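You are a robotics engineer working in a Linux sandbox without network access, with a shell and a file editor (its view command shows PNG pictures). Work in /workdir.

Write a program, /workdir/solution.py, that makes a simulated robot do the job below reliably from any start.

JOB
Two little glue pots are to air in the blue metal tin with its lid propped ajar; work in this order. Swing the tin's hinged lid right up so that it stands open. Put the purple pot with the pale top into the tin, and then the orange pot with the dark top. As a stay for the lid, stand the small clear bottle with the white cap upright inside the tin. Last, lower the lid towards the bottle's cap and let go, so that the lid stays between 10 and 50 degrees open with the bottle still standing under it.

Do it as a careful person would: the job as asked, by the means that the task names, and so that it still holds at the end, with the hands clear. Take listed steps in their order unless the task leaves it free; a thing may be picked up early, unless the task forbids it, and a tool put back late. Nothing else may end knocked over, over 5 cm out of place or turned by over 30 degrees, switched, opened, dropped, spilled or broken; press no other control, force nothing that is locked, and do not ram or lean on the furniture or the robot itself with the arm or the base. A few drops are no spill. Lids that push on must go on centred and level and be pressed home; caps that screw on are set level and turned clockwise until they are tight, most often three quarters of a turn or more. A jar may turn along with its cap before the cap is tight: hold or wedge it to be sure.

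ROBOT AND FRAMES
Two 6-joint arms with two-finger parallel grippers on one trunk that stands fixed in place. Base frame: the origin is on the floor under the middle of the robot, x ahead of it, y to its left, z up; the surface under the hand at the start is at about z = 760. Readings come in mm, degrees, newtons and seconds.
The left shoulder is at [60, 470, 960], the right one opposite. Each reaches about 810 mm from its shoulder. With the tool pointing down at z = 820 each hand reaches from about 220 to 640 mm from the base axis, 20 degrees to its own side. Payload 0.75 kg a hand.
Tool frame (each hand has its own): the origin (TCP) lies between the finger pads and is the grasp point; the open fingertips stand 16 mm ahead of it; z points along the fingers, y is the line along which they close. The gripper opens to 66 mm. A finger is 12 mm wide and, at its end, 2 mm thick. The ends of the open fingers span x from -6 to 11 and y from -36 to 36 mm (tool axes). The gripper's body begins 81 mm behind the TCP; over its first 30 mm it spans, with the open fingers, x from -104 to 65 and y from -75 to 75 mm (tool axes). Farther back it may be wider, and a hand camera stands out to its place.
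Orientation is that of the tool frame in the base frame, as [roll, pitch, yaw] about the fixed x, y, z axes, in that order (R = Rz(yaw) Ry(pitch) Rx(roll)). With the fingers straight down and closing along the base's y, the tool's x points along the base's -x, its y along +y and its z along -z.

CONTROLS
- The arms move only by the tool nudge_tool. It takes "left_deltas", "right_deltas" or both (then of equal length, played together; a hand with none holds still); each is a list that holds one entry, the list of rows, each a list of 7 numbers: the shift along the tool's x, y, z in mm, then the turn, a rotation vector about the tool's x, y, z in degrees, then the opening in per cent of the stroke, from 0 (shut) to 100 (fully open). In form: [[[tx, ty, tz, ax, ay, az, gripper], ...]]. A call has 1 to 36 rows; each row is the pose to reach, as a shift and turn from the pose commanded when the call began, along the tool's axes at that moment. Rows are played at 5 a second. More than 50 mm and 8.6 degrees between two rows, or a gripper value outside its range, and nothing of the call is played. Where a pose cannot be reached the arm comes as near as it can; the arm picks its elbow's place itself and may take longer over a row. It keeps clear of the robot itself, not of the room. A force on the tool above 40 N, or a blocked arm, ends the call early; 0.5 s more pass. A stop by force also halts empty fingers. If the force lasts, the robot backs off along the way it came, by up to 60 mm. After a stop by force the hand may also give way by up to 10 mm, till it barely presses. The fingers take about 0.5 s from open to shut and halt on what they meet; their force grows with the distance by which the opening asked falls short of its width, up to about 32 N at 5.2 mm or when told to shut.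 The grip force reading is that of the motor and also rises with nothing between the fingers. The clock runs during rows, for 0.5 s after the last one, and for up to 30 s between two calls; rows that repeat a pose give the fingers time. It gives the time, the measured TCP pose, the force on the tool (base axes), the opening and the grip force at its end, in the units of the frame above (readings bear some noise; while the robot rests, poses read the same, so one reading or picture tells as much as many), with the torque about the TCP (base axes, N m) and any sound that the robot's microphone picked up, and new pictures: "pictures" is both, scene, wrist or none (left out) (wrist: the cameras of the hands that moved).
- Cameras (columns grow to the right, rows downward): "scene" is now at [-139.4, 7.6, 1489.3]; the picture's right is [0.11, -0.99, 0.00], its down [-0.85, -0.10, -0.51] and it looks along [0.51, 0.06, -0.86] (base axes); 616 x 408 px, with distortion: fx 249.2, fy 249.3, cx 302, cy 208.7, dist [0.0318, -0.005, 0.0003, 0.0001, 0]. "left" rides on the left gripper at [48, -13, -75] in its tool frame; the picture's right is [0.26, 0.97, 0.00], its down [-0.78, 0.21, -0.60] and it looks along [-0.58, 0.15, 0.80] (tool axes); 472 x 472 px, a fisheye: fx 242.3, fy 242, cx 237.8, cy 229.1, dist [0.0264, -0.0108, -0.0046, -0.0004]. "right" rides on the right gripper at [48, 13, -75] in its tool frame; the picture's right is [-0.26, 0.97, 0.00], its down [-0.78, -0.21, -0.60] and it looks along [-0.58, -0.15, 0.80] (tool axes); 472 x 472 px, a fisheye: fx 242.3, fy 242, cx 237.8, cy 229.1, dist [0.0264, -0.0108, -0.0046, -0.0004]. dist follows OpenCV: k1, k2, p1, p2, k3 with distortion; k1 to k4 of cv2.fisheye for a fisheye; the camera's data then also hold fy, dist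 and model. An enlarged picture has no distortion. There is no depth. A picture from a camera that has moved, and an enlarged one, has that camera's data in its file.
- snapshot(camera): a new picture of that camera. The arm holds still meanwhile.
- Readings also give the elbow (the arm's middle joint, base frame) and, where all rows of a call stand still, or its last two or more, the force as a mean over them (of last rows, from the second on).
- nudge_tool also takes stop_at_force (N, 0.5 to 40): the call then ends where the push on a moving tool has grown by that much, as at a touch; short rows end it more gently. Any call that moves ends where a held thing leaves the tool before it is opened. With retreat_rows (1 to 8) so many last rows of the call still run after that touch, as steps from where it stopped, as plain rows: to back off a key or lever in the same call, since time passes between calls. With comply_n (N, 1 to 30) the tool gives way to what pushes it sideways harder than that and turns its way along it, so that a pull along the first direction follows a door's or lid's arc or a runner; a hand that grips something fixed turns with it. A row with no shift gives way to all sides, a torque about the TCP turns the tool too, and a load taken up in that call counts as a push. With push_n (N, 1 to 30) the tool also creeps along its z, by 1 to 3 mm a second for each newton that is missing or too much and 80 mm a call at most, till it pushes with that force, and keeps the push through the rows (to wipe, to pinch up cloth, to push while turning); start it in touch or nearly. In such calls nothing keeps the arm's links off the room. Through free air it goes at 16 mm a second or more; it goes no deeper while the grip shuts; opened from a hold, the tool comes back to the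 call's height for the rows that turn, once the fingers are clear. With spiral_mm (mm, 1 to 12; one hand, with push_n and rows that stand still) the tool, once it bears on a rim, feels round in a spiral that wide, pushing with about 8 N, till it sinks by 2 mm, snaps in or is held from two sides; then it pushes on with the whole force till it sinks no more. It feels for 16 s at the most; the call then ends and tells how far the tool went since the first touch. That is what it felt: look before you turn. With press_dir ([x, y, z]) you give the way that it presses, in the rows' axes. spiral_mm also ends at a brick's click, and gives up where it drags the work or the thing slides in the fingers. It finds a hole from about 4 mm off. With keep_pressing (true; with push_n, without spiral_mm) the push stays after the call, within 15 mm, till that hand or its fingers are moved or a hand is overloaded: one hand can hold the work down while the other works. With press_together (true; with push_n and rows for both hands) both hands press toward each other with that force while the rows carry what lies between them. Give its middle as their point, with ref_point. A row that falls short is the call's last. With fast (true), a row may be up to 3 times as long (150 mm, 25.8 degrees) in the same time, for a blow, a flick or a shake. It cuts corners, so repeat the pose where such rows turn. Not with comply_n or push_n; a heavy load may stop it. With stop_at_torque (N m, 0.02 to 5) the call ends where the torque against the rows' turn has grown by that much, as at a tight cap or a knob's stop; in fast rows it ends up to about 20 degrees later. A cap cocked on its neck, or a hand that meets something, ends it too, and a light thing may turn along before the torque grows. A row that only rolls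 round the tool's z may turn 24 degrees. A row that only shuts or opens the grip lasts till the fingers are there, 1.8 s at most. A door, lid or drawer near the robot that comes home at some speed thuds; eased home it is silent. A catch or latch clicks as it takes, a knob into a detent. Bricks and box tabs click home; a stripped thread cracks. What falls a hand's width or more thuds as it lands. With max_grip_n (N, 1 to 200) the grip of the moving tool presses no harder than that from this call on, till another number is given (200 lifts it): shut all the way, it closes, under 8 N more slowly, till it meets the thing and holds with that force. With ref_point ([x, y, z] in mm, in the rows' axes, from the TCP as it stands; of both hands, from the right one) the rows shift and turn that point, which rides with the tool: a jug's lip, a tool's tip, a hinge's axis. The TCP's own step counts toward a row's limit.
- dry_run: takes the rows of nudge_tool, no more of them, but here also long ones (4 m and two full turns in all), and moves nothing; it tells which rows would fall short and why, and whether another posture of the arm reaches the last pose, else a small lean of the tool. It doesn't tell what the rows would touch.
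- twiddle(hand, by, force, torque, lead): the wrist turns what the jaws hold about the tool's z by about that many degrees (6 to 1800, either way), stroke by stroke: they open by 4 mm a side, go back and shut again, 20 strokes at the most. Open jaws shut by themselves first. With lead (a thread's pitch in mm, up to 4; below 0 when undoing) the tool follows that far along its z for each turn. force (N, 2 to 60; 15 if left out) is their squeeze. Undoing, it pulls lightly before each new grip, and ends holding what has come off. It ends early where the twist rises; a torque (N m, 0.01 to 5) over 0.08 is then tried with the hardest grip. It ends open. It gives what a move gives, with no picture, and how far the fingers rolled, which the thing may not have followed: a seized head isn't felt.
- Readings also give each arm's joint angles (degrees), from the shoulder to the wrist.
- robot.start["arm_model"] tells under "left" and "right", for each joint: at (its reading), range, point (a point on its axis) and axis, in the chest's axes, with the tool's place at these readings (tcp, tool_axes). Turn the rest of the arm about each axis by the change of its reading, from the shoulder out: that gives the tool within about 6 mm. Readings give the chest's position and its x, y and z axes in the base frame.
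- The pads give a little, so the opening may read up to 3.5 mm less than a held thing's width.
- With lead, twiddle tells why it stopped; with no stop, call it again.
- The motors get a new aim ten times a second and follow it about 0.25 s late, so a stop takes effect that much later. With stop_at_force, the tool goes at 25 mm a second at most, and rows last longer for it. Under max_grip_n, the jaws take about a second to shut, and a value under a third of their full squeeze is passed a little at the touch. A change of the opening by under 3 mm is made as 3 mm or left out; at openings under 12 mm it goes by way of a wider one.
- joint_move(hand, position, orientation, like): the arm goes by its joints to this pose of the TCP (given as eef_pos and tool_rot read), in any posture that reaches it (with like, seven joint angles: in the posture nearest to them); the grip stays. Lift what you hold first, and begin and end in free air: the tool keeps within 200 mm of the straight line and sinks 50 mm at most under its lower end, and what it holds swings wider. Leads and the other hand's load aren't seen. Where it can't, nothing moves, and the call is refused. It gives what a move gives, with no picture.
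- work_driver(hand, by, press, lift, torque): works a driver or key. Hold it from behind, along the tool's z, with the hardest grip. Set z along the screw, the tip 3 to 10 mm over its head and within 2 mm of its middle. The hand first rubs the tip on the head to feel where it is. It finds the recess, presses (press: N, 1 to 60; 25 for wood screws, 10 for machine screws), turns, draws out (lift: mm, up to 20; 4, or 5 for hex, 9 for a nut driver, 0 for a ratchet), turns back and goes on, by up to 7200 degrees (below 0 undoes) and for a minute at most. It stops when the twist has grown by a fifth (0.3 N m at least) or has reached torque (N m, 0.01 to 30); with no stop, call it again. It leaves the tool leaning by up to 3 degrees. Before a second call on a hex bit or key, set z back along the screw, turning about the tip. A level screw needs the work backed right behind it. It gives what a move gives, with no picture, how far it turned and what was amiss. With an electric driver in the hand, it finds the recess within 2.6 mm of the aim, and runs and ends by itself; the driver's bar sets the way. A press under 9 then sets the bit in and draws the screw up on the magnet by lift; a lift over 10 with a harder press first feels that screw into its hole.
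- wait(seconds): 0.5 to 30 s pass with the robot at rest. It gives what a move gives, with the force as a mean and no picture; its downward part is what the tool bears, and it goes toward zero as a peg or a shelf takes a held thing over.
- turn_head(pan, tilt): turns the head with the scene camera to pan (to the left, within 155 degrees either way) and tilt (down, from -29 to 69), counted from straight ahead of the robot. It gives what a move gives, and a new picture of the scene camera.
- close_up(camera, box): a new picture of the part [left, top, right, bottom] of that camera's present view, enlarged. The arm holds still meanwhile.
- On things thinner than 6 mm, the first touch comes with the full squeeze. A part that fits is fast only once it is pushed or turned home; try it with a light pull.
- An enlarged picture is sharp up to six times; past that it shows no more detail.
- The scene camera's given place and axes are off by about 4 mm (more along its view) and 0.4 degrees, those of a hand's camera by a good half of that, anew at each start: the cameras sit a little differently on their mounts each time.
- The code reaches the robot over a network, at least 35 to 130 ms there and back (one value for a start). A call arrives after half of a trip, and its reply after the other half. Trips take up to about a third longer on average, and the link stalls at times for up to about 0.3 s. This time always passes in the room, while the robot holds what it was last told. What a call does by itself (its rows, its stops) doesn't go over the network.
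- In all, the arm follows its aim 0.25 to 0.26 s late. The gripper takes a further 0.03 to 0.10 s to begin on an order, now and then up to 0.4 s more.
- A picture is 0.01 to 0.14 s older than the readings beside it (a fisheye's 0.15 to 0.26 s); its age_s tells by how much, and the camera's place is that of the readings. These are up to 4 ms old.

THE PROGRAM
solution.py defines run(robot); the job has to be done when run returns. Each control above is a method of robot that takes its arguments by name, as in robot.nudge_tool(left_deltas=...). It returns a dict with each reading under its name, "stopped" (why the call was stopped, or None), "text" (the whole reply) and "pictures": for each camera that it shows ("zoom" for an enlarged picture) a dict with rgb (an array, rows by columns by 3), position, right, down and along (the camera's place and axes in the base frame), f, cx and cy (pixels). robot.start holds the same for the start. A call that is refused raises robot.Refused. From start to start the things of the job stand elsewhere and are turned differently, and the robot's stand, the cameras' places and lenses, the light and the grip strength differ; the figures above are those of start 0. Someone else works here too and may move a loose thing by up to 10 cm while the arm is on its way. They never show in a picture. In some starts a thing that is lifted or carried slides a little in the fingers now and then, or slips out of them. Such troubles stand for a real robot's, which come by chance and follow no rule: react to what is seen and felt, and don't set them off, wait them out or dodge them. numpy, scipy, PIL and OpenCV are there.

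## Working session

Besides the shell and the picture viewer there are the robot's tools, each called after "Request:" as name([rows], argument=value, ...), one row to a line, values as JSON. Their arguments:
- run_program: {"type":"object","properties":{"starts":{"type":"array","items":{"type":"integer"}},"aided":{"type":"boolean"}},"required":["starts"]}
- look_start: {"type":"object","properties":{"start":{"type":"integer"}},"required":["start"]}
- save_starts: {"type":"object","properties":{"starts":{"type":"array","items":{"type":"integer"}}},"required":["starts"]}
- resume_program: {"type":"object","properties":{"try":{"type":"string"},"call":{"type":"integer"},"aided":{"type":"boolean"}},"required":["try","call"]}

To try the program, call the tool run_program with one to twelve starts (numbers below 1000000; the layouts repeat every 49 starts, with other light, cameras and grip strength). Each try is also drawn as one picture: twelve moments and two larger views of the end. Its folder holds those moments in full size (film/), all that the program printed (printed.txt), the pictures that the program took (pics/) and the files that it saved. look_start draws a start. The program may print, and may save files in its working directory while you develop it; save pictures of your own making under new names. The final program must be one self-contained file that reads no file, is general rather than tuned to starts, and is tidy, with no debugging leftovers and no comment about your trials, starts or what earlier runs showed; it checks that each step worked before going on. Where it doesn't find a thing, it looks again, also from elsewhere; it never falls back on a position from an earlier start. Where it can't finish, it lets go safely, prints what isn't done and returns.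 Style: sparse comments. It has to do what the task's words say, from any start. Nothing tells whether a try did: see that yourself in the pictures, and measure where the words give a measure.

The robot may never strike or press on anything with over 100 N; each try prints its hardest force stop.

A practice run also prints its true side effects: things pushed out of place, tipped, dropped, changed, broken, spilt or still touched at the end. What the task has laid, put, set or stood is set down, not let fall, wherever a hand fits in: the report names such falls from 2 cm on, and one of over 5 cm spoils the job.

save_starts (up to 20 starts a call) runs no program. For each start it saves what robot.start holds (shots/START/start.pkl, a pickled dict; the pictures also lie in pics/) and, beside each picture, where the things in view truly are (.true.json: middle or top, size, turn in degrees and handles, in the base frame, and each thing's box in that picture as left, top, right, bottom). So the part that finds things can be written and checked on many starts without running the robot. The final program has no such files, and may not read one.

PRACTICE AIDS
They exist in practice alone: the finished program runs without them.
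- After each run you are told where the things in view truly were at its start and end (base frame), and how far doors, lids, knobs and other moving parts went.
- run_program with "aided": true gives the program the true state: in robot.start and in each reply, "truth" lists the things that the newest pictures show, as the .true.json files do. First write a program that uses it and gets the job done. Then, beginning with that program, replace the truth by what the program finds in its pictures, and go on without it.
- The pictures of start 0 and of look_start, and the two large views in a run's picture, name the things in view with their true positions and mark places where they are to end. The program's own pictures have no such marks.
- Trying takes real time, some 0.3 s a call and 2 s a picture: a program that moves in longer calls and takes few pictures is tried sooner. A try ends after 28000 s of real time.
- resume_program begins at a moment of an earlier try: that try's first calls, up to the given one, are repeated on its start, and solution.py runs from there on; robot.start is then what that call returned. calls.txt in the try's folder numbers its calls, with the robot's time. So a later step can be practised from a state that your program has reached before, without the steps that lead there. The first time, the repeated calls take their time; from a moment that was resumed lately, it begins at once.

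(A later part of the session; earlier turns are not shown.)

```bash
cd /workdir/dev && cat p3_robot.py
```

```text
class Head:
    """The scene camera."""
    SLACK = np.array([5, 5, 8, 0.5, 0.5, 0.5])

    def __init__(self, robot):
        self.robot = robot
        self.error = np.zeros(6)
        self.picture = robot.start["pictures"]["scene"]

    def view(self, picture):
        view = View(picture)
        view.frame = view.frame @ from_twist(self.error)
        return view

    def turn(self, pan, tilt):
        self.picture = self.robot.turn_head(pan=pan, tilt=tilt)["pictures"]["scene"]

    def whole(self):
        return self.view(self.robot.snapshot(camera="scene")["pictures"]["scene"])

    def zoom_picture(self, points):
        view = self.view(self.picture)
        uv = view.project(points).reshape(-1, 2)
        size = np.array(view.clear.shape[::-1])
        half = np.minimum(max((np.ptp(uv, axis=0) / size).max(), 1 / 6), 1) * size / 2
        middle = np.clip((uv.min(0) + uv.max(0)) / 2, half, size - half)
        box = [int(v) for v in np.r_[middle - half, middle + half]]
        return self.robot.close_up(camera="scene", box=box)["pictures"]["zoom"]

    def zoom(self, points):
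        return self.view(self.zoom_picture(points))


def finger_corners(opening, sign):
    """Corners of a convex body round one finger, in the tool's frame."""
    corners = []
    for back, wider in ((0, 0), (60, 10), (75, 0)):
        xs = TIP[0] + TIP_HALF_WIDTH * np.array([-1, 1]) + FINGER_TAPER * back + [0, wider]
        corners.append(grid(xs, sign * (opening / 2 + np.array([0, 2 + min(0.4 * back, 24)])), [TIP[2] - back]))
    return np.concatenate(corners)


def fingertip_outline():
    low, high = TIP[0] - TIP_HALF_WIDTH, TIP[0] + TIP_HALF_WIDTH
    lines = []
    for sign in (-1, 1):
        a, b = (np.array([x, sign * (FULL_OPENING / 2 + 0.4), TIP[2]]) for x in (low, high))
        lines += [line_points(a, b, 1, 1.5),
                  line_points(a, a + 30 * np.array([FINGER_TAPER[0], sign * 0.06, -1]), 2, 1.5),
                  line_points(b, b + 25 * np.array([FINGER_TAPER[1], sign * 0.36, -1]), 2, 1.5)]
    return np.concatenate(lines, 1)


class Hand:
    """One arm, moved by true poses: allows for its joints' offsets, friction and sag."""
    FRICTION = np.array([0.14, 0.48, 0.3, 0.09, 0.22, 0.2])
    LOADED_FRICTION = np.array([0, 1.65, 0.61, 2.5, 1.2, 0])
    SAG = np.array([0, 3.53, 1.77, 13.3, 7.85, 0])
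    SLACK = np.array([1.5, 0.7, 0.7, 3, 3, 3, 2, 2, 2, 0.25, 0.25, 0.25])

    def __init__(self, robot, side):
        self.robot, self.side = robot, side
        self.reading = robot.start
        self.shoulder = np.round(np.add(robot.start["chest position"], robot.start["arm_model"][side]["point"][1]))
        self.mount = np.linalg.inv(self.read_frame()) @ View(robot.start["pictures"][side]).frame
        self.error = np.zeros(12)
        self.sightings, self.bad_poses = [], []
        self.grip = 100.0
        self.pose = self.held_width = None
        self.rest = np.array([300, np.sign(self.shoulder[1]) * 500, 1100, 0, 0, 0])
        self.command, self.play, self.adrift = self.joints, np.zeros(6), False

    def read_frame(self):
        R = Rotation.from_euler("xyz", self.reading[self.side + "_tool_rot"], degrees=True).as_matrix()
        return rigid(R, self.reading[self.side + "_eef_pos"])

    @property
    def joints(self):
        return inverse(self.shoulder, self.read_frame())[0]

    @property
    def opening(self):
        return self.reading[self.side + "_grip_width"]

    @property
    def cut_short(self):
        """Why the last move ended early, if it did."""
        return self.reading["stopped"] or "out of reach" * ("out of reach" in self.reading["text"])

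    def frame(self, joints=None, error=None):
        """Where the tool truly is."""
        joints = self.joints if joints is None else joints
        error = self.error if error is None else error
        return forward(self.shoulder + error[6:9], joints + error[:6])

    def camera(self, joints=None, error=None):
        error = self.error if error is None else error
        twist = from_twist(np.r_[0, 0, 0, error[9:]])
        twist[:3, 3] = TIP - twist[:3, :3] @ TIP
        return self.frame(joints, error) @ twist @ self.mount

    def posture(self, poses):
        """Joint readings, elbow and wrist for true poses."""
        joints, elbow, wrist = inverse(self.shoulder + self.error[6:9], tool_frame(poses))
        return joints - self.error[:6], elbow, wrist

    def is_resting(self):
        return np.allclose(tool_frame(self.pose), tool_frame(self.rest), atol=0.01)

    def miss(self):
        return self.pose[:3] - self.frame()[:3, 3]

    def jump(self, pose):
        """Go to a pose in free air by the joints, which also makes the commanded pose known."""
        self.command, self.pose, self.adrift = self.aim(self.posture(pose)[0]), np.array(pose, float), False
        frame = forward(self.shoulder, self.command)
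        angles = Rotation.from_matrix(frame[:3, :3]).as_euler("xyz", degrees=True)
        self.reading = self.robot.joint_move(hand=self.side, position=frame[:3, 3].tolist(), orientation=angles.tolist())

    def play_rows(self, aims, **options):
        """Command joint aims, adding rows where two lie too far apart."""
        rows, last = [], self.command
        for aim in aims:
            gap = twist_between(*forward(self.shoulder, np.array([last, aim])))
            rows += list(np.linspace(last, aim, 2 + int(max(norm(gap[:3]) / 42, norm(gap[3:]) / 7.5)))[1:])
            last = aim
        for part in np.array_split(rows, -(-len(rows) // 36)):
            steps = np.linalg.inv(forward(self.shoulder, self.command)) @ forward(self.shoulder, part)
            deltas = np.c_[twist_between(np.eye(4), steps), np.full(len(steps), self.grip)]
            self.reading = self.robot.nudge_tool(**{self.side + "_deltas": [deltas.tolist()]}, **options)
            self.command = part[-1]
            if self.cut_short:
                self.play, self.adrift = np.zeros(6), True
                self.command = (self.joints + self.aim(self.joints)) / 2
                return

    def aim(self, joints):
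        """The command that brings the joints to these readings."""
        levers = weight_levers(joints)
        return joints + self.SAG * levers + (self.FRICTION + self.LOADED_FRICTION * np.abs(levers)) * self.play

    def step(self, poses):
        """One call through closely spaced poses. Gives the index of the one it got to."""
        last, aims = self.joints, []
        for wanted in self.posture(poses)[0]:
            self.play = np.clip(self.play + (wanted - last) / 0.06, -1, 1)
            aims.append(self.aim(wanted))
            last = wanted
        self.play_rows(aims + aims[-1:])
        if self.cut_short:
            return norm(twist_between(self.frame(), tool_frame(poses)) * [1, 1, 1, 3, 3, 3]).argmin()
        if self.adrift and not self.held_width:
            self.command, self.adrift = self.aim(self.joints), False
        return len(poses) - 1

    def follow(self, corners, spacing=20.0):
        """Move along a path. A stretched arm reads its own friction as a force, so there a stop is tried again."""
        ahead, stops = polyline(unwound(self.shoulder, [self.pose, *corners]), spacing), 0
        while len(ahead):
            leeway, reached = 40 if self.adrift else 20, self.step(ahead[:6 if self.adrift else 24])
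            self.pose, ahead = ahead[reached], ahead[reached + (not self.cut_short):]
            stops += bool(self.cut_short)
            if self.held_width and (self.opening < self.held_width - 6 or "left the tool" in self.cut_short):
                self.held_width = None
                raise Trouble(f"the {self.side} hand has lost its hold")
            stretched = norm(self.posture(self.pose)[2] - self.shoulder) > EASY_REACH
            if stops > 3 * stretched or norm(self.miss()) > leeway:
                self.adrift = True
                raise Trouble(f"the {self.side} hand is held back")

    def arrive(self, corners, tolerance):
        """Move slowly, and make up for a small miss."""
        self.follow(corners, 3)
        for _ in range(2):
            if 0.6 * tolerance < norm(self.miss()) < 2 * tolerance:
                self.step(np.array([self.pose] * 4))
        if norm(self.miss()) > tolerance:
            raise Trouble(f"the {self.side} hand did not get to its place")

    def set_grip(self, opening, **options):
        """Move the jaws and wait till they are there or press on something."""
        self.grip, self.play = 100 * opening / FULL_OPENING, np.zeros(6)
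        aim = self.aim(self.joints)
        for _ in range(3):
            self.play_rows([aim] * 6, **options)
            if abs(self.opening - opening) < 3.5 or self.reading[self.side + "_gripper_force"] > 5 or self.cut_short:
                break

    def grasp(self, width, force):
        self.set_grip(0, max_grip_n=force)
        if norm(self.miss()) > 5:
            raise Trouble(f"the {self.side} hand drifted as it closed")
        if not width - 4 < self.opening < width + 2.5:
            raise Trouble(f"the {self.side} hand closed to {self.opening:.0f} mm instead of {width:.0f}")
        self.held_width = width

    def release(self, opening):
        self.held_width = None
        self.set_grip(opening)

    def hulls(self):
        """Corners of convex bodies round the upper arm, the forearm and the hand."""
        _, elbow, wrist = inverse(self.shoulder, self.frame())
        cube = grid(*[[-45, 45]] * 3)
        body = np.r_[grid([-115, 75], [-80, 80], [-HAND_LENGTH, -65]), grid([-15, 20], [-40, 40], [TIP[2] + 15])]
        return np.r_[self.shoulder + cube, elbow + cube], np.r_[elbow + cube, wrist + cube], apply(self.frame(), body)

    def picture(self):
        return self.robot.snapshot(camera=self.side)["pictures"][self.side]

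    def view(self, picture):
        view = View(picture, self.camera())
        for sign in (-1, 1):
            view.hide(apply(self.frame(), finger_corners(self.opening, sign)))
            view.hide(apply(self.frame(), grid([-25, 35], sign * (self.opening / 2 + np.array([0, 45])), [-40, -65])))
        return view

    def find_bearings(self, bench, outwards):
        """Look at the bench from several poses to learn the arm's errors. Tells whether that worked."""
        side, pictures = np.sign(self.shoulder[1]), []
        for x, y, z, swivel, lean in SIGHTING_POSES:
            place = np.array([x, side * (y + outwards), z])
            self.follow([(*place, bearing(place - self.shoulder) - side * swivel, lean, 0)], 25)
            pictures.append(self.picture())
            self.sight(pictures[-1], bench)
        self.follow([self.rest], 25)
        return len(self.sightings) > 2 and self.find_fingertips(pictures)

    def find_fingertips(self, pictures):
        """Fix the camera's place on the hand from where the open fingers show."""
        view = View(pictures[0], self.mount)
        image = np.mean([4 * np.log(View(picture).rgb.max(2) + 10) for picture in pictures], 0)
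        points, tangents = fingertip_outline()
        shift, _, found = fit_edges(view, lambda _: lambda x: (points - x, tangents), np.zeros(3), 10, (8, 4, 2, 1), image)
        if found.mean() > 0.7:
            self.mount = rigid(view.frame[:3, :3], view.eye + shift)
        return found.mean() > 0.7

    def sight(self, picture, bench):
        """Keep what a picture shows of the bench's grain, and refit the arm's errors."""
        seen = bench.locate(self.view(picture), 16 if len(self.sightings) > 2 else 40)
        if seen is None:
            return False
        rays, points = seen
        tool, here = self.frame(), on_bench(self.camera(), rays)
        wobbles = np.diag([0.5, 0.5, 0.5, 0.15, 0.15, 0.1])
        J = np.transpose([(on_bench(tool @ from_twist(w) @ np.linalg.inv(tool) @ self.camera(), rays) - here).ravel()
                          for w in wobbles])
        whiten = np.linalg.inv(np.linalg.cholesky(J @ J.T + 0.4**2 * np.eye(len(J))))
        self.sightings.append((self.joints, rays, apply(np.linalg.inv(bench.camera), points), whiten))
        self.error = least_squares(self.misfit, self.error, args=(bench.camera,), x_scale=self.SLACK).x
        return True

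    def misfit(self, error, scene_camera):
        parts = [whiten @ (on_bench(self.camera(joints, error), rays) - on_bench(scene_camera, scene_rays)).ravel()
                 for joints, rays, scene_rays, whiten in self.sightings]
        return np.concatenate([*parts, error / self.SLACK])

    def look(self, bench):
        picture = self.picture()
        self.sight(picture, bench)
        return self.view(picture)


def calibrate_scene(head, hands, bench):
    """Fit the scene camera's own error together with those of the arms."""
    given = bench.camera @ np.linalg.inv(from_twist(head.error))

    def misfit(x):
        camera = given @ from_twist(x[:6])
        return np.concatenate([x[:6] / head.SLACK] + [h.misfit(e, camera) for h, e in zip(hands, x[6:].reshape(-1, 12))])

    x = np.concatenate([head.error] + [hand.error for hand in hands])
    x = least_squares(misfit, x, x_scale=np.concatenate([head.SLACK] + [hand.SLACK for hand in hands])).x
    head.error = x[:6]
    for hand, error in zip(hands, x[6:].reshape(-1, 12)):
        hand.error = error
```

```bash
cd /workdir/dev && cat p4_plan.py
```

```text
def chain(a, b):
    """Balls (x, y, z, radius) that fill a tapering rod."""
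    a, b = np.array(a, float), np.array(b, float)
    length, along, balls = norm(b[:3] - a[:3]), 0.0, [a]
    while along < length:
        along += max(balls[-1][3], 3.5)
        balls.append(a + (b - a) * min(along / length, 1))
    return np.array(balls)


@cache
def hand_balls(side, opening):
    """Balls round the hand in the tool's frame, with room for error."""
    camera_y = 15 if side == "right" else -15
    parts = [[(56, camera_y, -82, 20), (35, camera_y, -85, 18), (-85, 0, -118, 39), (-50, 0, -115, 32)],
             chain((-13, -60, -93, 23), (-13, 60, -93, 23)), chain((19, -60, -93, 23), (19, 60, -93, 23)),
             chain((0, 0, -125, 40), (0, 0, -HAND_LENGTH, 42))]
    for sign in (-1, 1):
        tip, root = sign * (opening / 2 + 1), sign * (opening / 2 + 11.5)
        parts += [chain((-0.3, tip, 14.5, 2), (-7, root, -42, 14)), chain((6.9, tip, 14.5, 2), (12, root, -42, 14)),
                  [(20, root, -46, 15), (-14, root, -56, 16), (3, root, -68, 27)]]
    return np.concatenate(parts)


def solid(frame, low, high, rounding=0.0):
    """A box, grown sideways by rounding: its inverse frame, middle, half size and rounding."""
    low, high = np.array(low, float), np.array(high, float)
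    return np.linalg.inv(frame), (low + high) / 2, (high - low) / 2, rounding


def distance_to(points, middle, half, rounding):
    q = np.abs(points - middle) - half
    flat = np.hypot(np.maximum(q[..., 0], 0), np.maximum(q[..., 1], 0)) - rounding
    flat += np.minimum(np.maximum(q[..., 0], q[..., 1]), 0)
    return np.hypot(np.maximum(flat, 0), np.maximum(q[..., 2], 0)) + np.minimum(np.maximum(flat, q[..., 2]), 0)


def room_solids(middle, back):
    """The bench, the robot's deck, and what stands behind the work, which lies about y = middle up to x = back."""
    far = 3000
    boxes = [((-far, -far, 0), (far, far, BENCH_Z)), ((-far, -far, 0), (175, far, BENCH_Z + 85)),
             ((back, -far, 0), (far, far, BENCH_Z + 40)), ((660, -far, 0), (far, far, BENCH_Z + 130)),
             ((max(back, 545), -far, 0), (far, middle - 290, far)), ((back, middle + 170, 0), (far, far, BENCH_Z + 80))]
    return [solid(np.eye(4), *box) for box in boxes]


def wall_solids(tin):
    walls = []
    for axis, side in grid([0, 1], [0, 1]):
        box = TIN_BOX.copy()
        box[1 - side, axis] = box[side, axis] + (2 - 4 * side)
        walls.append(solid(tin.body(), *box))
    return walls


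def lid_solids(tin, angle=None):
    return [solid(tin.lid(angle), *box) for box in (LID_BOX, TAB_BOX)]


def risks(hand, poses, opening, solids, load=None, least_radius=0.0):
    """For each pose, how near it comes to things and to the arm's limits; infinite where it will not do."""
    shape, poses = np.shape(poses)[:-1], np.reshape(poses, (-1, 6))
    joints, elbow, wrist = hand.posture(poses)
    slack, span = np.minimum(joints - JOINT_RANGE[0], JOINT_RANGE[1] - joints), norm(wrist - hand.shoulder)
    risk = np.exp(-np.maximum(slack, 0) / 6).sum(1) + (np.maximum(span - EASY_REACH, 0) / 12) ** 2
    risk[(slack < 0).any(1) | (span > REACH)] = np.inf
    for bad in hand.bad_poses:
        gap = poses - bad
        gap[:, 3] = wrap(gap[:, 3])
        risk += 2 * np.exp(-(norm(gap * POSE_SCALE / [3, 3, 3, 1, 1, 1]) / 25) ** 2)
    some = np.flatnonzero(np.isfinite(risk))
    balls = hand_balls(hand.side, round(opening))
    balls = balls if load is None else np.concatenate([balls, load])
    shares, thickness = np.transpose(FOREARM_BALLS)
    arm = wrist[some, None] + shares[:, None] * (elbow - wrist)[some, None]
    points = np.concatenate([apply(tool_frame(poses[some]), balls[:, :3]), arm], 1)
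    radii = np.maximum(np.r_[balls[:, 3], thickness], least_radius)
    for into, *size in solids:
        gaps = distance_to(apply(into if into.ndim == 2 else into[some], points), *size) - radii
        clear = gaps.min(1) > 0
        near = (np.maximum(gaps, 0) / np.clip(radii / 2 + 3, 4, 12)).min(1)
        risk[some] += np.where(clear, 3 * np.exp(-near), np.inf)
        some, points = some[clear], points[clear]
    return risk.reshape(shape)


def route(hand, start, goal, opening, solids, load=None):
    """Corners of a clear path from start to goal, and its toll. A load keeps its lean and stays low over the bench."""
    def risk(poses):
        return risks(hand, poses, opening, solids, load, TRAVEL_RADIUS)

    path = unwound(hand.shoulder, [start, goal])
    straight = risk(polyline(path, 15))
    if straight.max() < min(max(straight[0], straight[-1]) + 0.5, 20):
        return path, norm((path[1] - path[0]) * POSE_SCALE) * (1 + 1.5 * straight.mean())
    random, rounds = np.random.default_rng(0), 0
    for attempt in range(8):
        spread = np.array([90, 90, 70, 40, 25 * (load is None), 0]) * (0.4 if rounds else 1 + attempt / 5)
        count = 250 if rounds else 700 * (1 + attempt)
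        line = polyline(path, 10)
        nodes = line[random.integers(len(line), size=count)] + spread * random.random((count, 1)) * random.normal(size=(count, 6))
        nodes = np.concatenate([path, nodes[risk(nodes) < 8]])
        near = cKDTree(nodes * POSE_SCALE).query(nodes * POSE_SCALE, min(9, len(nodes)))[1]
        pairs = np.r_[np.c_[np.repeat(near[:, 0], near.shape[1]), near.ravel()], grid(*[np.arange(len(path))] * 2)]
        a, b = np.unique(np.sort(pairs[pairs[:, 0] != pairs[:, 1]]), axis=0).T
        lengths = norm((nodes[b] - nodes[a]) * POSE_SCALE)
        counts = (lengths // 18 + 1).astype(int)
        edge = np.repeat(np.arange(len(a)), counts)
        share = (np.arange(len(edge)) - (np.cumsum(counts) - counts)[edge] + 0.5) / counts[edge]
        poses = nodes[a[edge]] + share[:, None] * (nodes[b] - nodes[a])[edge]
        exposure = np.maximum(poses[:, 2] - path[[0, -1], 2].max(), 0) / 30 + np.maximum(WORK_LOW[0] + 50 - poses[:, 0], 0) / 15
        toll = 1 + 1.5 * risk(poses) + (load is not None) * exposure
        cost = np.bincount(edge, toll) * lengths / counts + 5
        free = np.isfinite(cost)
        graph = csr_matrix((cost[free], (a[free], b[free])), shape=(len(nodes),) * 2)
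        total, before = dijkstra(graph, False, len(path) - 1, return_predecessors=True)
        if np.isfinite(total[0]):
            order = [0]
            while before[order[-1]] >= 0:
                order.append(before[order[-1]])
            path, least, rounds = nodes[order], total[0], rounds + 1
        if rounds == 3 or (attempt == 2 and not rounds):
            break
    if not rounds:
        raise Trouble(f"no clear way for the {hand.side} hand")
    return path, least


def unwound(shoulder, poses):
    """The same poses with headings that do not wind the wrist up between them."""
    poses = np.array(poses, float)
    outward = bearing(poses[..., :3] - shoulder)
    poses[..., 3] = outward + wrap(poses[..., 3] - outward)
    return poses


@dataclass
class Swing:
    """A way of moving the lid with the fingertips at the sides of its tab, about which they pivot."""
    hand: Hand
    flip: int
    tilt: float
    angles: np.ndarray = None
    leans: np.ndarray = None
    cost: float = np.inf

    def pinch(self):
        """The point of the tool that goes to the tab."""
        return TIP - [0, 0, PINCH_DEPTH]

    def angle(self, tin):
        """The lid's angle at which the hand now is."""
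        point = apply(self.hand.frame(), [self.pinch()])[0]
        return float(bearing(np.array([HINGE_Y - tin.local(point[:2])[1], point[2] - HINGE_Z])))

    def pose(self, tin, angle, lean=None, out=0.0):
        if lean is None:
            order = np.argsort(self.angles)
            lean = np.interp(angle, self.angles[order], self.leans[order])
        at = apply(tin.lid(angle), (TAB_PINCH + np.multiply.outer(out, [0, 1, 0]))[..., None, :])[..., 0, :]
        return pose_with(self.pinch(), at, tin.yaw + 90 * self.flip, self.flip * lean, self.tilt)

    def way_in(self, tin, angle, lean=None):
        """From the pose for looking at the tab to the pose for pinching it."""
        beside = self.pose(tin, angle, lean, out=10)
        return np.array([backed(beside, TAB_VIEW), backed(beside, TAB_VIEW / 2), beside, self.pose(tin, angle, lean)])

    def arc(self, tin, end, rise):
        """From where the hand is to an angle. Near the top it bears inwards: a pull would lift and drag the tin."""
        start = self.angle(tin)
        angles = np.linspace(start, end, int(abs(end - start) / 2) + 2)
        inwards = INWARDS * np.clip(np.minimum(np.abs(angles - start) / 5, (angles - 30) / 30), 0, 1)
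        poses = self.pose(tin, angles, out=-inwards)
        poses[:, 2] += np.linspace(rise, 0, len(poses))
        return poses[1:]

    def edge_on(self, tin, leans):
        """Near 1 where the hand's camera would see the lid only by its edge."""
        eyes = (tool_frame(self.way_in(tin, tin.angle, leans)[2]) @ self.hand.mount)[:, :3, 3]
        sight = apply(np.linalg.inv(tin.lid()), eyes) - TAB_PINCH
        return np.exp(-(5 * sight[:, 2] / norm(sight)) ** 2)

    def plan(self, tin, end, solids):
        """Choose the lean at each angle so that the arm stays clear and moves smoothly."""
        angles = np.linspace(tin.angle, end, int(abs(end - tin.angle) / 5) + 2)
        leans = np.arange(-84.0, 100, 4)
        angle, lean = grid(angles, leans).T
        poses, askew = self.pose(tin, angle, lean), np.abs(lean + angle - 90)
        solids = solids + wall_solids(tin)

        def plate(angle):
            return [solid(tin.lid(angle), LID_BOX[0], LID_BOX[1] - [0, 5, 0])]

        cost = risks(self.hand, poses, TAB_WIDTH, solids + plate(angle)) + (np.maximum(askew - 60, 0) / 35) ** 2
        cost = np.where(askew > 128, np.inf, cost).reshape(len(angles), -1)
        for k in (0, -1):
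            ways = self.way_in(tin, angles[k], leans)
            cost[k] += 0.15 * len(angles) * risks(self.hand, ways, FULL_OPENING, solids + plate(angles[k])).max(0)
        cost[0] += len(angles) * (1.2 if tin.angle < 60 else 0.15) * self.edge_on(tin, leans)
        joints = self.hand.posture(poses)[0].reshape(len(angles), len(leans), 6)
        total, trail = cost[0], []
        for k in range(1, len(angles)):
            swept = np.abs(joints[k][:, None] - joints[k - 1]).max(-1)
            pivot = (leans[:, None] + angles[k]) - (leans + angles[k - 1])
            options = total + (swept / 14) ** 2 + (pivot / 14) ** 2 + np.where(swept > 28, np.inf, 0)
            trail.append(options.argmin(1))
            total = options.min(1) + cost[k]
        picks = [total.argmin()]
        for back in trail[::-1]:
            picks.append(back[picks[-1]])
        cost = total.min() / len(angles) + (self.tilt / 6) ** 2 + 0.2 * (self.flip * leans[picks].mean() < 0)
        return replace(self, angles=angles, leans=leans[picks[::-1]], cost=cost)


def plan_swings(hands, tin, end, solids):
    """All the ways there are of taking the lid to an angle, the best first."""
    swings = []
    for hand in hands:
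        away = np.sign(tin.local(hand.shoulder[:2])[0])
        swings += [Swing(hand, flip, tilt * away * flip).plan(tin, end, solids) for flip in (1, -1) for tilt in (0, 4, 8)]
    return sorted((swing for swing in swings if np.isfinite(swing.cost)), key=lambda swing: swing.cost)


@dataclass
class Stances:
    """Ways down to a grip on a thing, each with the thing's foot, the lean for setting it down and a cost."""
    feet: np.ndarray
    ways: np.ndarray
    leans: np.ndarray
    costs: np.ndarray

    def __getitem__(self, index):
        return Stances(self.feet[index], self.ways[index], self.leans[index], self.costs[index])

    def leaning(self, lean):
        return self[self.leans == lean]


def stances(hand, thing, solids, feet=None):
    """Ways of taking a thing from where it is or, with feet, of leaving it at one of those places."""
    tipping = min(thing.tipped, 90) * (feet is None)
    thing, feet = (thing, thing.foot[None]) if feet is None else (thing.righted(), feet)
    in_tin = (feet[:, 2] > BENCH_Z).all()
    opening, rise = (RELEASE_OPENING, 85) if in_tin else (FULL_OPENING, 45 + thing.height / 4)
    aligned = 0 < tipping and thing.tipped < 135
    index, heading, lean = grid(np.arange(len(feet)), np.arange(0, 360, 180 if aligned else 15), CARRY_LEANS).T
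    feet, sense = feet[index.astype(int)], np.where(aligned & (heading > 0), -1, 1)
    poses = unwound(hand.shoulder, thing.pose(feet, heading + aligned * thing.heading, lean - sense * tipping))
    risk = risks(hand, poses, opening, solids)
    feet, poses, lean, risk = (part[np.isfinite(risk)] for part in (feet, poses, lean, risk))
    awkward = (poses[:, 4] / 30) ** 2 + (hand.posture(poses)[0][:, 5] / 130) ** 2
    near, options = shifted(poses, z=8), []
    for far in [shifted(near, z=rise)] + [backed(near, rise)] * (not in_tin):
        ways = np.stack([far, (2 * far + near) / 3, (far + 2 * near) / 3, near, poses], 1)
        worst = np.maximum(risks(hand, far, opening, solids, None, TRAVEL_RADIUS), risks(hand, ways[:, 1:3], opening, solids).max(1))
        options.append((feet, ways, lean, np.maximum(risk, worst) + awkward))
    found = Stances(*map(np.concatenate, zip(*options)))
    return found[np.isfinite(found.costs)]


@dataclass
class Carry:
    hand: Hand
    take: Stances
    leave: Stances
    cost: float


def pair_up(hand, takes, leaves):
    """For each lean, the take and the leave that go best together."""
    carries = []
    for lean in CARRY_LEANS:
        a, b = takes.leaning(lean), leaves.leaning(lean)
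        total = a.costs[:, None] + b.costs + (np.subtract.outer(a.ways[:, 0, 3], b.ways[:, 0, 3]) / 100) ** 2
        if np.isfinite(total).any():
            i, j = np.unravel_index(total.argmin(), total.shape)
            carries.append(Carry(hand, a[i], b[j], total[i, j]))
    return carries


def plan_carries(hands, thing, solids, feet):
    """Ways of taking a thing to one of these places, the best first."""
    carries = [carry for hand in hands
               for carry in pair_up(hand, stances(hand, thing, solids), stances(hand, thing, solids, feet))]
    return sorted(carries, key=lambda carry: carry.cost)


def plan_relays(hands, thing, solids, later_solids, bench_feet, tin_feet):
    """Ways of moving a thing to where it can be fetched from later. The costs include that second carry."""
    takes = {hand: stances(hand, thing, solids) for hand in hands}
    leaves = {hand: stances(hand, thing, later_solids, tin_feet) for hand in hands}
    relays = []
    for foot in bench_feet:
        stops = {hand: stances(hand, thing, later_solids, foot[None]) for hand in hands}
        onward = [carry.cost for hand in hands for carry in pair_up(hand, stops[hand], leaves[hand])]
        if onward:
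            extra = min(onward) + 3 + norm(foot - thing.foot) / 200
            relays += [replace(c, cost=c.cost + extra) for hand in hands for c in pair_up(hand, takes[hand], stops[hand])]
    return relays


def viewpoint(hands, target, solids):
    """The hand and pose from which a place is best seen from above."""
    back, heading, lean = grid([170, 220, 270], np.arange(0, 360, 30), [-30, -10, 10, 30]).T
    options = []
    for hand in hands:
        poses = pose_with(np.c_[np.full(len(back), 10), 0 * back, back], target, heading, lean)
        eyes = (tool_frame(poses) @ hand.mount)[:, :3, 3]
        cost = risks(hand, poses, FULL_OPENING, solids, None, 25) + norm(eyes[:, :2] - target[:2]) / 60 + back / 200
        options.append((cost.min(), hand, poses[cost.argmin()]))
    cost, hand, pose = min(options, key=lambda option: option[0])
    return (hand, pose) if np.isfinite(cost) else (None, None)
```

```bash
cd /workdir/dev && cat p5_job.py devwrap.py
```

```text
class Job:
    """Looks, does the first step that is still open, and looks again."""

    def __init__(self, robot):
        self.robot, self.head = robot, Head(robot)
        self.hands = [Hand(robot, side) for side in ("right", "left")]
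        self.things = job_things()
        self.bottle = self.things[-1]
        self.tin = self.bench = self.middle = None
        self.way_out, self.loads, self.tries = {}, {}, Counter()

    def prepare(self):
        """Map the bench and learn where cameras and fingertips truly are."""
        for hand in self.hands:
            hand.jump(hand.rest)
        self.head.turn(0, 55)
        tiles = [self.head.zoom_picture(grid([215, 505], [y - 170, y + 170], [BENCH_Z])) for y in (-440, -145, 145, 440)]
        self.bench = BenchMap([self.head.view(tile) for tile in tiles])
        for hand in self.hands:
            if not (hand.find_bearings(self.bench, 0) or hand.find_bearings(self.bench, 50)):
                raise Trouble(f"the {hand.side} hand could not find its bearings")
        calibrate_scene(self.head, self.hands, self.bench)
        self.bench = BenchMap([self.head.view(tile) for tile in tiles])

    def surroundings(self, without=None):
        known = [thing for thing in self.things if thing.foot is not None]
        back = max([520] + [thing.foot[0] + THING_RADIUS + 8 for thing in known])
        return room_solids(self.middle, back) + [thing.solid() for thing in known if thing is not without]

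    def solids(self, without=None, angle=None):
        return wall_solids(self.tin) + lid_solids(self.tin, angle) + self.surroundings(without)

    def way_to(self, hand, goal, opening=FULL_OPENING, load=None):
        """A clear path. A hand that has got too near to something first rises clear of it."""
        for rise in 0, 30, 80:
            with suppress(Trouble):
                return route(hand, shifted(hand.pose, z=rise), goal, opening, self.solids(), load)[0]
        raise Trouble(f"no clear way for the {hand.side} hand")

    def travel(self, hand, goal):
        hand.follow(self.way_to(hand, goal))

    def zoom(self, points):
        view = self.head.zoom(points)
        for hand in self.hands:
            for hull in hand.hulls():
                view.hide(hull)
        return view

    def move_tin(self, tin):
        for thing in self.things:
            if thing.in_tin:
                thing.foot = tin.moved_from(self.tin, thing.foot)
        self.middle = tin.y if self.middle is None else self.middle
        self.tin = tin

    def resting_angle(self):
        """The angle of the lowered lid: shut, or lying on the near edge of the bottle's cap."""
        if not self.bottle.in_tin:
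            return 0.0
        out = HINGE_Y - self.tin.local(self.bottle.foot[:2])[1] - self.bottle.top_radius
        return float(np.degrees(np.arctan2(TIN_FLOOR_Z + self.bottle.height - HINGE_Z, out)))

    def tin_zoom(self, states, margin):
        corners = [apply(states[0].body(), grid(*TIN_BOX.T))] + [apply(tin.lid(), grid(*LID_BOX.T)) for tin in states]
        return self.zoom(np.concatenate(corners)[:, None] + grid([-margin, margin], [-margin, margin], [0]))

    def tin_candidates(self):
        """Views with guesses of the tin in them, the likeliest first."""
        def guesses(view):
            if not self.tin:
                return sum(shut_tin_guesses(view), [])
            return states + [guess for state in states[:3] for guess in shifted_tin_guesses(view, state)]

        if self.tin:
            angles = dict.fromkeys([self.tin.angle, self.resting_angle(), LID_OPEN, 0.0, *range(98, 65, -7)])
            states = [replace(self.tin, angle=angle) for angle in angles]
            yield self.tin_zoom(states, 30), states
            view = self.tin_zoom(states, 120)
            yield view, guesses(view)
        for pair in shut_tin_guesses(self.head.whole()):
            yield self.tin_zoom(pair, 50), pair
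        if all(hand.is_resting() for hand in self.hands):
            for hand in self.hands:
                hand.follow([(340, 0.35 * hand.rest[1], hand.rest[2] + 40, 0, 20, 0)])
                view = hand.look(self.bench)
                hand.follow([hand.rest])
                yield view, guesses(view)

    def find_tin(self):
        best, most = None, 0.0
        for looks, (view, guesses) in enumerate(self.tin_candidates()):
            for guess in guesses:
                tin, score = fit_distant_tin(view, guess)
                if self.tin:
                    score += 0.06 * tin.is_like(self.tin) - (norm(self.tin.local([tin.x, tin.y])) > 180)
                if score > most and is_tin_place([tin.x, tin.y]):
                    best, most = tin, score
            LOG("scene tin", best, most)
            if most > (0.8 if looks else 0.85):
                break
        if most < 0.72:
            raise Trouble("the tin was not found")
        self.move_tin(best)

    def check_tin(self, hand):
        """Measure the tin afresh from a hand's camera. Gives how much higher it lies than the hand reckons."""
        view = hand.look(self.bench)
        if hand in self.loads:
            balls = Thing.load(*self.loads[hand])
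            view.hide(apply(hand.frame(), (balls[:, None, :3] + 0.7 * balls[:, None, 3:] * grid(*[[-1, 1]] * 3)).reshape(-1, 3)))
        share, tin, rise = fit_near_tin(view, self.tin, hand.frame()[:3, 3])
        LOG("wrist tin", tin, rise, f"all={share:.2f}")
        if share < 0.65:
            raise Trouble("the tin is not where it was")
        self.move_tin(tin)
        return rise

    def spot(self, thing, view, low, high, allowance=0.0):
        """Look for the top of a standing thing within a rectangle, and note its place."""
        floor_z = self.tin.floor_z((low + high) / 2)
        for score, foot in find_tops(view, thing, np.maximum(low, WORK_LOW), np.minimum(high, WORK_HIGH), floor_z):
            top = foot + [0, 0, thing.height]
            rivals = [other.circles()[-1].mean(0) for other in self.things if other is not thing and other.foot is not None]
            taken = any(norm(view.at_height(rival, top[2]) - top) < 10 for rival in rivals)
            LOG("spot", thing.name, score, foot, taken)
            if score > thing.least_score - allowance and not taken:
                floor_z = self.tin.floor_z(foot[:2])
                thing.foot, thing.tipped = np.r_[view.at_height(top, floor_z + thing.height)[:2], floor_z], 0.0
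                return True
        return False

    def spot_closely(self, thing, view, low, high, allowance=0.0):
        """Look for a thing with a hand's camera, whether it stands or has fallen."""
        if self.spot(thing, view, low, high, allowance) and (thing is not self.bottle or thing.adopt(*fit_thing(view, thing, 5))):
            return
        thing.foot = None
        score, guess = find_fallen(view, thing, np.maximum(low - 60, WORK_LOW), np.minimum(high + 60, WORK_HIGH), self.tin.floor_z)
        LOG("fallen", thing.name, score, guess.foot, guess.tipped, guess.heading)
        thing.adopt(score - 0.16, guess)

    def check_thing(self, thing, hand, radius):
        """Measure a thing afresh from a hand's camera."""
        before, view = copy(thing), hand.look(self.bench)
        if not ((thing.tipped or thing is self.bottle) and thing.adopt(*fit_thing(view, thing, radius / 2 + 2))):
            self.spot_closely(thing, view, before.foot[:2] - radius, before.foot[:2] + radius, 0.2)
        if thing.foot is None or norm(thing.foot - before.foot) > 1.5 * radius or norm(thing.axis() - before.axis()) > 0.4:
            raise Trouble(f"the {thing.name} is not where it should be")

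    def find_from_head(self, thing):
        places = [] if thing.foot is None else [thing.foot[:2]]
        places += [np.array([400, self.middle + dy]) for dy in sorted((-330, -110, 110, 330), reverse=thing is self.bottle)]
        for place in places:
            low, high = place - [175, 130], place + [175, 130]
            view = self.zoom(grid(*zip(low - 20, high + 20), [BENCH_Z + thing.height]))
            if self.spot(thing, view, low, high) or (thing.foot is not None and self.hidden(thing, view.eye)):
                return True
        return False

    def hidden(self, thing, eye):
        return any(behind_box(box, *(apply(np.linalg.inv(frame), p) for p in ([eye], thing.circles()[-1]))).any()
                   for frame, box in ((self.tin.body(), TIN_BOX), (self.tin.lid(), LID_BOX)))

    def find_from_hands(self, thing):
        """Look into and behind the tin, and then along the bench."""
        thing.foot = None
        for dx, dy in (0, 0), (40, -190), (40, 190), (-170, 0), (0, -350), (0, 350):
            target = np.array([self.tin.x + dx, self.tin.y + dy, BENCH_Z])
            hand, pose = viewpoint(self.hands, target, self.solids())
            if hand and thing.foot is None:
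                self.travel(hand, pose)
                self.spot_closely(thing, hand.look(self.bench), target[:2] - 160, target[:2] + 160)
                self.travel(hand, hand.rest)

    def survey(self):
        """Find the tin, and those things that the scene camera can tell something new about."""
        self.find_tin()
        if self.tin.angle < PROPPED[0] and self.bottle.placed:
            self.bottle.foot, self.bottle.placed = None, False
        for thing in self.things:
            put_away = thing.in_tin and not (thing is self.bottle and self.tin.angle > 65)
            if thing.foot is None or not (put_away or thing.tipped):
                if not self.find_from_head(thing):
                    self.find_from_hands(thing)
                thing.placed &= thing.in_tin and not thing.tipped

    def choose_swing(self, end):
        for swing in plan_swings(self.hands, self.tin, end, self.surroundings())[:6]:
            with suppress(Trouble):
                goal = swing.way_in(self.tin, self.tin.angle)[0]
                return swing, route(swing.hand, swing.hand.pose, goal, FULL_OPENING, self.solids())[0]
        raise Trouble("no hand can move the lid")

    def pinch_tab(self, end):
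        """Take hold of the lid for a swing to an angle. Gives the swing and the tab's seeming rise."""
        swing, path = self.choose_swing(end)
        hand = swing.hand
        LOG("swing", hand.side, swing.flip, swing.tilt, swing.leans[::3], swing.cost)
        hand.follow(path)
        rise = self.check_tin(hand)
        way = shifted(swing.way_in(self.tin, self.tin.angle), z=rise)
        self.way_out[hand] = way[::-1]
        hand.follow(way[:3], 8)
        rise = (rise + self.check_tin(hand)) / 2
        hand.arrive(shifted(swing.way_in(self.tin, self.tin.angle), z=rise)[2:], 3)
        LOG("at tab", hand.miss())
        hand.grasp(TAB_WIDTH, 15)
        return swing, rise

    def swing_lid(self, end):
        swing, rise = self.pinch_tab(end)
        hand = swing.hand
        try:
            hand.follow(swing.arc(self.tin, end, rise), 7)
            LOG("lid", end, hand.miss(), hand.opening)
        except Trouble:
            hand.bad_poses.append(swing.pose(self.tin, self.tin.angle))
            if hand.held_width and swing.angle(self.tin) < 95:
                hand.follow(swing.arc(self.tin, self.tin.angle, 0), 7)
            raise
        finally:
            angle = swing.angle(self.tin)
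            self.way_out[hand] = swing.way_in(self.tin, angle)[::-1]
            self.tin = replace(self.tin, angle=LID_OPEN if angle > 100 else angle if angle > 65 else self.resting_angle())

    def easier_place(self):
        """A place close by where the tin's lid would be much easier to reach, if there is one."""
        def awkwardness(tin):
            plans = [plan_swings(self.hands, replace(tin, angle=a), b, self.surroundings()) for a, b in ((0, LID_OPEN), (LID_OPEN, 20))]
            return sum(swings[0].cost if swings else 20 for swings in plans)

        now = awkwardness(self.tin)
        if now < 4.5:
            return None
        shifts = TIN_SLIDE * turn(2, np.arange(90, 271, 45))[:, :2, 0]
        tins = [replace(self.tin, x=self.tin.x + dx, y=self.tin.y + dy) for dx, dy in shifts]
        feet = np.array([thing.foot[:2] for thing in self.things if thing.foot is not None and not thing.in_tin]).reshape(-1, 2)
        options = [(now - awkwardness(tin), tin) for tin in tins if (tin.outside_by(feet) > 45).all()]
        return best_of(options + [(1.5, None)], 1)[0]

    def slide_tin(self, to):
        """Draw the shut tin along by its tab."""
        dx, dy = to.x - self.tin.x, to.y - self.tin.y
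        hand = self.pinch_tab(0.0)[0].hand
        self.way_out[hand] = shifted(self.way_out[hand], dx, dy)
        hand.follow([shifted(hand.pose, dx, dy)], 3)
        self.move_tin(replace(self.tin, x=self.tin.x + dx, y=self.tin.y + dy))

    def open_lid(self):
        """Swing the lid up; but first move what would then be hard to reach."""
        if not self.tin.angle and not self.tries["slide"] and (place := self.easier_place()):
            self.slide_tin(place)
            self.tries["slide"] += 1
            return
        for thing in self.things:
            if thing.foot is not None and not thing.in_tin and not self.tries["aside", thing]:
                carries = self.carries(thing)
                if carries and carries[0].leave.feet[2] == BENCH_Z:
                    self.tries["aside", thing] += 1
                    return self.carry(thing, [carry for carry in carries if carry.leave.feet[2] == BENCH_Z])
        self.tries["swing"] += 1
        self.swing_lid(LID_OPEN - 1)

    def tin_feet(self, thing):
        """Free places on the tin's floor; those for the bottle give a safe angle of the lid."""
        ys = np.arange(-54, 19 if thing is self.bottle else 55, 18)
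        return self.free(thing, apply(self.tin.body(), grid(np.arange(-90, 91, 22.5), ys, [TIN_FLOOR_Z])), 48)

    def bench_feet(self, thing):
        feet = grid(np.arange(275, 480, 40), self.middle + np.arange(-300, 301, 40), [BENCH_Z])
        by_tab = norm((feet - apply(self.tin.lid(0), [TAB_PINCH]))[:, :2]) < 70 + thing.height * (self.tin.angle < 90)
        return self.free(thing, feet[(self.tin.outside_by(feet[:, :2]) > 45) & self.bench.is_bare(feet) & ~by_tab], 70)

    def free(self, thing, feet, gap):
        others = [other.foot for other in self.things if other is not thing and other.foot is not None]
        return feet[np.all([norm(feet - foot) > gap for foot in others + [np.zeros(3)]], 0)]

    def carries(self, thing):
        """Ways of getting a thing into the open tin, if need be by way of the bench, the best first."""
        solids, feet = self.solids(thing, LID_OPEN), self.tin_feet(thing)
        if thing is not self.bottle and self.bottle.foot is not None:
            later = plan_carries(self.hands, self.bottle, self.solids(self.bottle, LID_OPEN), self.tin_feet(self.bottle))
            kept = later[0].leave.feet if later else apply(self.tin.body(), [(0, -18, TIN_FLOOR_Z)])
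            feet = feet[norm(feet - kept) > 48]
        carries = [] if thing.righted().tipped else plan_carries(self.hands, thing, solids, feet)
        if not carries or carries[0].cost > 9:
            carries += plan_relays(self.hands, thing, self.solids(thing), solids, self.bench_feet(thing), feet)
        return sorted(carries, key=lambda carry: carry.cost)

    def carry(self, thing, carries):
        """Make the best of these carries that has clear ways."""
        best, least = None, np.inf
        for carry in carries[:8]:
            if carry.cost + 1 < least:
                with suppress(Trouble):
                    hand, over_take = carry.hand, carry.take.ways[0]
                    there, _ = route(hand, hand.pose, over_take, FULL_OPENING, self.solids())
                    onward, toll = route(hand, over_take, carry.leave.ways[0], 2 * THING_RADIUS, self.solids(thing), thing.load(carry.take.leans))
                    if carry.cost + toll / 300 < least:
                        best, least = (carry, there, onward), carry.cost + toll / 300
        if best is None:
            raise Trouble(f"no hand can move the {thing.name}")
        carry, there, onward = best
        LOG("carry", thing.name, carry.hand.side, carry.cost, carry.take.ways[-1], carry.leave.ways[-1], len(onward), onward[:, 2].max())
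        carry.hand.follow(there)
        self.pick_up(carry.hand, thing, carry.take)
        self.set_down(carry.hand, onward, carry.leave)

    def put_in(self, thing):
        """A thing that has dropped into the tin is set down afresh, unless it cannot be got at there."""
        if thing.foot is None:
            raise Trouble(f"the {thing.name} was not found")
        self.tries["again", thing] += thing.in_tin
        if thing.in_tin and self.tries["again", thing] > 3 and not (thing is self.bottle and thing.tipped):
            thing.placed = True
        else:
            self.carry(thing, self.carries(thing))

    def pick_up(self, hand, thing, take):
        planned = copy(thing)

        def aimed_way(radius):
            self.check_thing(thing, hand, radius)
            shift = thing.grip_point(thing.foot) - planned.grip_point(planned.foot)
            return take.ways + np.r_[shift, wrap(thing.heading - planned.heading) * (0 < thing.tipped < 135), 0, 0]

        way = aimed_way(12)
        self.way_out[hand] = way[::-1]
        if thing.in_tin:
            hand.release(RELEASE_OPENING)
        hand.follow(way[:-1], 10)
        way = aimed_way(6)
        hand.arrive(way[-2:], 3.5)
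        LOG("at thing", hand.miss())
        hand.grasp(2 * THING_RADIUS, thing.grip_force)
        LOG("width", hand.opening)
        self.loads[hand], thing.foot, thing.placed = (thing, take.leans), None, False
        hand.follow(way[-2::-1], 8)
        del self.way_out[hand]

    def set_down(self, hand, path, leave):
        thing, foot, before = self.loads[hand][0], leave.feet, self.tin
        hand.follow(path, 15)
        if foot[2] > BENCH_Z:
            try:
                self.check_tin(hand)
            except Trouble:
                self.find_tin()
                if not self.tin.is_like(before):
                    raise
            foot = self.tin.moved_from(before, foot)
        way = shifted(leave.ways, *(foot - leave.feet))
        self.way_out[hand] = way[::-1]
        hand.follow(way[:-1], 10)
        hand.follow([shifted(way[-1], z=-1)], 3)
        LOG("at floor", hand.miss(), hand.opening)
        hand.release(RELEASE_OPENING)
        thing.foot, thing.tipped, thing.heading = foot, thing.righted().tipped, way[-1, 3]
        self.back_out(hand)
        self.check_thing(thing, hand, 15)
        thing.placed = thing.in_tin

    def put_aside(self, hand):
        """Set down on the bench what a hand still holds."""
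        with suppress(Trouble):
            self.find_tin()
        thing, lean = self.loads[hand]
        leaves = stances(hand, thing, self.solids(), self.bench_feet(thing)).leaning(lean)
        for k in np.argsort(leaves.costs + norm((leaves.ways[:, 0] - hand.pose) * POSE_SCALE) / 100)[:1]:
            self.set_down(hand, self.way_to(hand, leaves[k].ways[0], 2 * THING_RADIUS, thing.load(lean)), leaves[k])

    def back_out(self, hand):
        """Leave the way the hand came in. It lets go of the lid, but not of a thing."""
        if not (hand.held_width and hand in self.loads):
            self.loads.pop(hand, None)
            if hand.grip < 50:
                hand.release(FULL_OPENING if hand.opening > 42 else RELEASE_OPENING)
        way = self.way_out.pop(hand, [])
        if len(way):
            hand.follow(way[norm(way[:, :3] - hand.frame()[:3, 3]).argmin():], 8)
        if hand.grip < 100 and hand not in self.loads:
            hand.release(FULL_OPENING)

    def clear_hands(self):
        for hand in self.hands:
            self.back_out(hand)
            if hand in self.loads:
                self.put_aside(hand)
            if not hand.is_resting():
                self.travel(hand, hand.rest)
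                hand.jump(hand.rest)

    def left_to_do(self):
        """The steps that are still open, by name."""
        angle = self.tin.angle if self.tin else 0.0
        waiting = [thing for thing in self.things if not thing.placed]
        steps = {}
        if angle < ((100 if self.tries["swing"] < 3 else 85) if waiting else 65):
            steps["open the lid"] = self.open_lid
        steps |= {f"put the {thing.name} into the tin": partial(self.put_in, thing) for thing in waiting}
        steps["lower the lid onto the bottle"] = lambda: self.swing_lid(self.resting_angle() + 0.8)
        return steps if waiting or not PROPPED[0] < angle < PROPPED[1] else {}

    def work(self):
        """Go on until all is done or one step has been tried too often."""
        name = None
        while self.tries[name] < MOST_TRIES:
            name = "look round"
            try:
                self.clear_hands()
                self.survey()
                if not self.left_to_do():
                    return
                name, step = next(iter(self.left_to_do().items()))
                LOG("NEXT", name)
                step()
            except (Trouble, self.robot.Refused) as trouble:
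                print(f"Trying to {name}: {trouble}.")
                for hand in self.hands:
                    hand.bad_poses += [hand.pose] * (not hand.is_resting())
            self.tries[name] += 1
        self.clear_hands()
        self.survey()


def run(robot):
    job = Job(robot)
    try:
        job.prepare()
        job.work()
    except (Trouble, robot.Refused) as trouble:
        print(f"Giving up: {trouble}.")
    left = job.left_to_do()
    print(f"Not done: {'; '.join(left)}." if left else f"Done: the lid rests on the bottle, {job.tin.angle:.0f} degrees open.")


import pickle as _pickle, traceback as _tb
np.set_printoptions(precision=1, suppress=True, linewidth=200)
_real_run = run
_out = open('log.txt', 'w')
_rec = None
REPLAY = None
def _f(v):
    if isinstance(v, (float, np.floating)): return f'{v:.2f}'
    if isinstance(v, dict): return ' '.join(f'{k}={x:.2f}' for k, x in sorted(v.items()))
    if isinstance(v, Tin): return f'Tin({v.x:.1f},{v.y:.1f},{v.yaw:.1f},{v.angle:.1f})'
    return str(v).replace('\n', '')
def LOG(*a):
    print(len(_rec.log), *map(_f, a), file=_out, flush=True)
_print = print
def print(*a, **k):
    _print(*a, **k)
    if 'file' not in k: _print(len(_rec.log), '>>', *a, file=_out, flush=True)
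class _Rec:
    def __init__(s, robot):
        s._r = robot; s.start = robot.start; s.Refused = robot.Refused; s.log = []; s.last = None; s.old = []
        if REPLAY:
            s.start, s.old = _pickle.load(open(f'/workdir/runs/{REPLAY[0]}/log.pkl', 'rb')); s.old = s.old[:REPLAY[1]]
    def __getattr__(s, name):
        f = getattr(s._r, name)
        def call(**k):
            if len(s.log) < len(s.old):
                assert s.old[len(s.log)][0] == name, (len(s.log), name, s.old[len(s.log)][0])
                _, k, r = s.old[len(s.log)]
            else: r = f(**k)
            s.log.append((name, k, r))
            extra = [l for l in r.get('text', '').split('\n') if not l.startswith(('left_', 'right_', 'time_s', 'chest', 'head ')) and 'stops so far' not in l and 'times;' not in l and 'joints allow' not in l and 'taken' not in l and l.strip()]
            if extra: LOG('  #', name, extra)
            for t in r.get('truth') or []:
                if t['name'] in ('cash tin', 'cash tin lid', 'uv glue pot', 'frame glue pot', 'alcohol bottle'):
                    s.last = s.last or {}
                    v = (t.get('now'),) if t['name'] == 'cash tin lid' else (t['centre'], t['yaw'] if t['name'] == 'cash tin' else '', t.get('tilt'))
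                    if s.last.get(t['name']) != v: LOG('  T', t['name'], *v)
                    s.last[t['name']] = v
            return r
        return call
def run(robot):
    global _rec
    _rec = _Rec(robot)
    try:
        _real_run(_rec)
    except Exception:
        _tb.print_exc(); _tb.print_exc(file=_out)
    _out.flush()
    _pickle.dump((robot.start, _rec.log), open('log.pkl', 'wb'))
```

```bash
cd /workdir/dev && cat h13.py ed.py && ls ../runs | tail -40 | tr '\n' ' ' && df -h /workdir | tail -1 && du -sh ../runs
```

```text
import glob,re,numpy as np,sys
for f in sorted(sum((glob.glob(f'/workdir/runs/{p}*/log.txt') for p in sys.argv[1:]),[])):
    P=np.array([[float(x) for x in m.groups()] for l in open(f) for m in [re.search(r'T cash tin \[(\S+), (\S+), \S+ (\S+)',l)] if m])
    if not len(P): continue
    d=np.linalg.norm(np.diff(P[:,:2],axis=0),axis=1)
    if len(d) and d.max()>35:
        k=d.argmax()+1; print(f.split('/')[-2],'moved %.0f'%d.max(),'drag after %.0f'%np.linalg.norm(P[-1,:2]-P[k,:2]),'from first %.0f'%np.linalg.norm(P[-1,:2]-P[0,:2]),P[0],P[k])
def sub(f,pairs):
    s=open(f).read()
    for a,b in pairs:
        assert s.count(a)==1,(f,a,s.count(a))
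        s=s.replace(a,b)
    open(f,'w').write(s)
def between(f,a,b):
    s=open(f).read(); i=s.index(a); return s[i:s.index(b,i)] if b else s[i:]
018_start164 018_start165 018_start167 018_start173 018_start182 018_start186 018_start191 018_start195 019_start201 019_start202 019_start203 019_start205 019_start207 019_start209 020_start213 020_start215 020_start217 020_start219 020_start222 020_start223 020_start226 020_start228 021_start219 021_start230 021_start231 021_start232 021_start233 021_start234 021_start235 021_start236 021_start237 021_start238 022_start239 022_start240 022_start241 022_start242 022_start243 022_start244 022_start245 022_start246 /dev/vda        252G  4.3G   77G   6% /
1.6G	../runs
```

```bash
cd /workdir/dev && python h13.py 018 020 021 022 2>&1 | tail -50; cat x_tip.py
```

```text
020_start215 moved 62 drag after 7 from first 69 [451. -57.  13.] [410. -10.  13.]
020_start219 moved 97 drag after 9 from first 104 [423. -24. -10.] [365.  54. -10.]
020_start228 moved 58 drag after 15 from first 74 [ 429. -184.  165.] [ 422. -242.  165.]
022_start239 moved 63 drag after 12 from first 75 [ 445. -108.   18.] [482. -57.  18.]
022_start240 moved 69 drag after 21 from first 68 [420. -66.  56.] [489. -70.  56.]
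022_start241 moved 75 drag after 20 from first 56 [ 454. -106.   63.] [497. -45.  62.]

# practice only: tip one thing over once, to exercise the recovery
_sd, _done = Job.set_down, []
def _tip_over(self, hand, path, leave):
    thing, held = self.loads[hand]
    if _done or thing.name != _WHICH(self): return _sd(self, hand, path, leave)
    _done.append(1)
    rng = np.random.default_rng(int(abs(self.tin.x) * 1000) + len(thing.name))
    line = polyline(path, 15)
    order = np.argsort(np.abs(np.arange(len(line)) - (len(line) - 1 if rng.random() < 0.35 else rng.uniform(0.0, 0.5) * len(line))))
    for k in order:
        for d in (75, -75, 60, -60, 45, -45):
            goal = shifted(line[k], z=15); goal[4] += d
            seg = polyline([line[k], goal], 10)
            if np.isfinite(risks(hand, seg, 50, self.solids(), thing.load(held))).all():
                hand.follow(line[:k + 1], 15); hand.follow([goal], 15)
                LOG("DROP", thing.name, k, len(line), d)
                hand.release(FULL_OPENING); self.loads.pop(hand)
                hand.follow([shifted(line[k], z=15)], 15)
                raise Trouble('tipped')
    raise Trouble("cannot tip")
Job.set_down = _tip_over
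def _WHICH(job): return ['purple pot', 'bottle', 'orange pot', 'bottle'][int(abs(job.hands[0].mount[0, 3]) * 1000) % 4]
```

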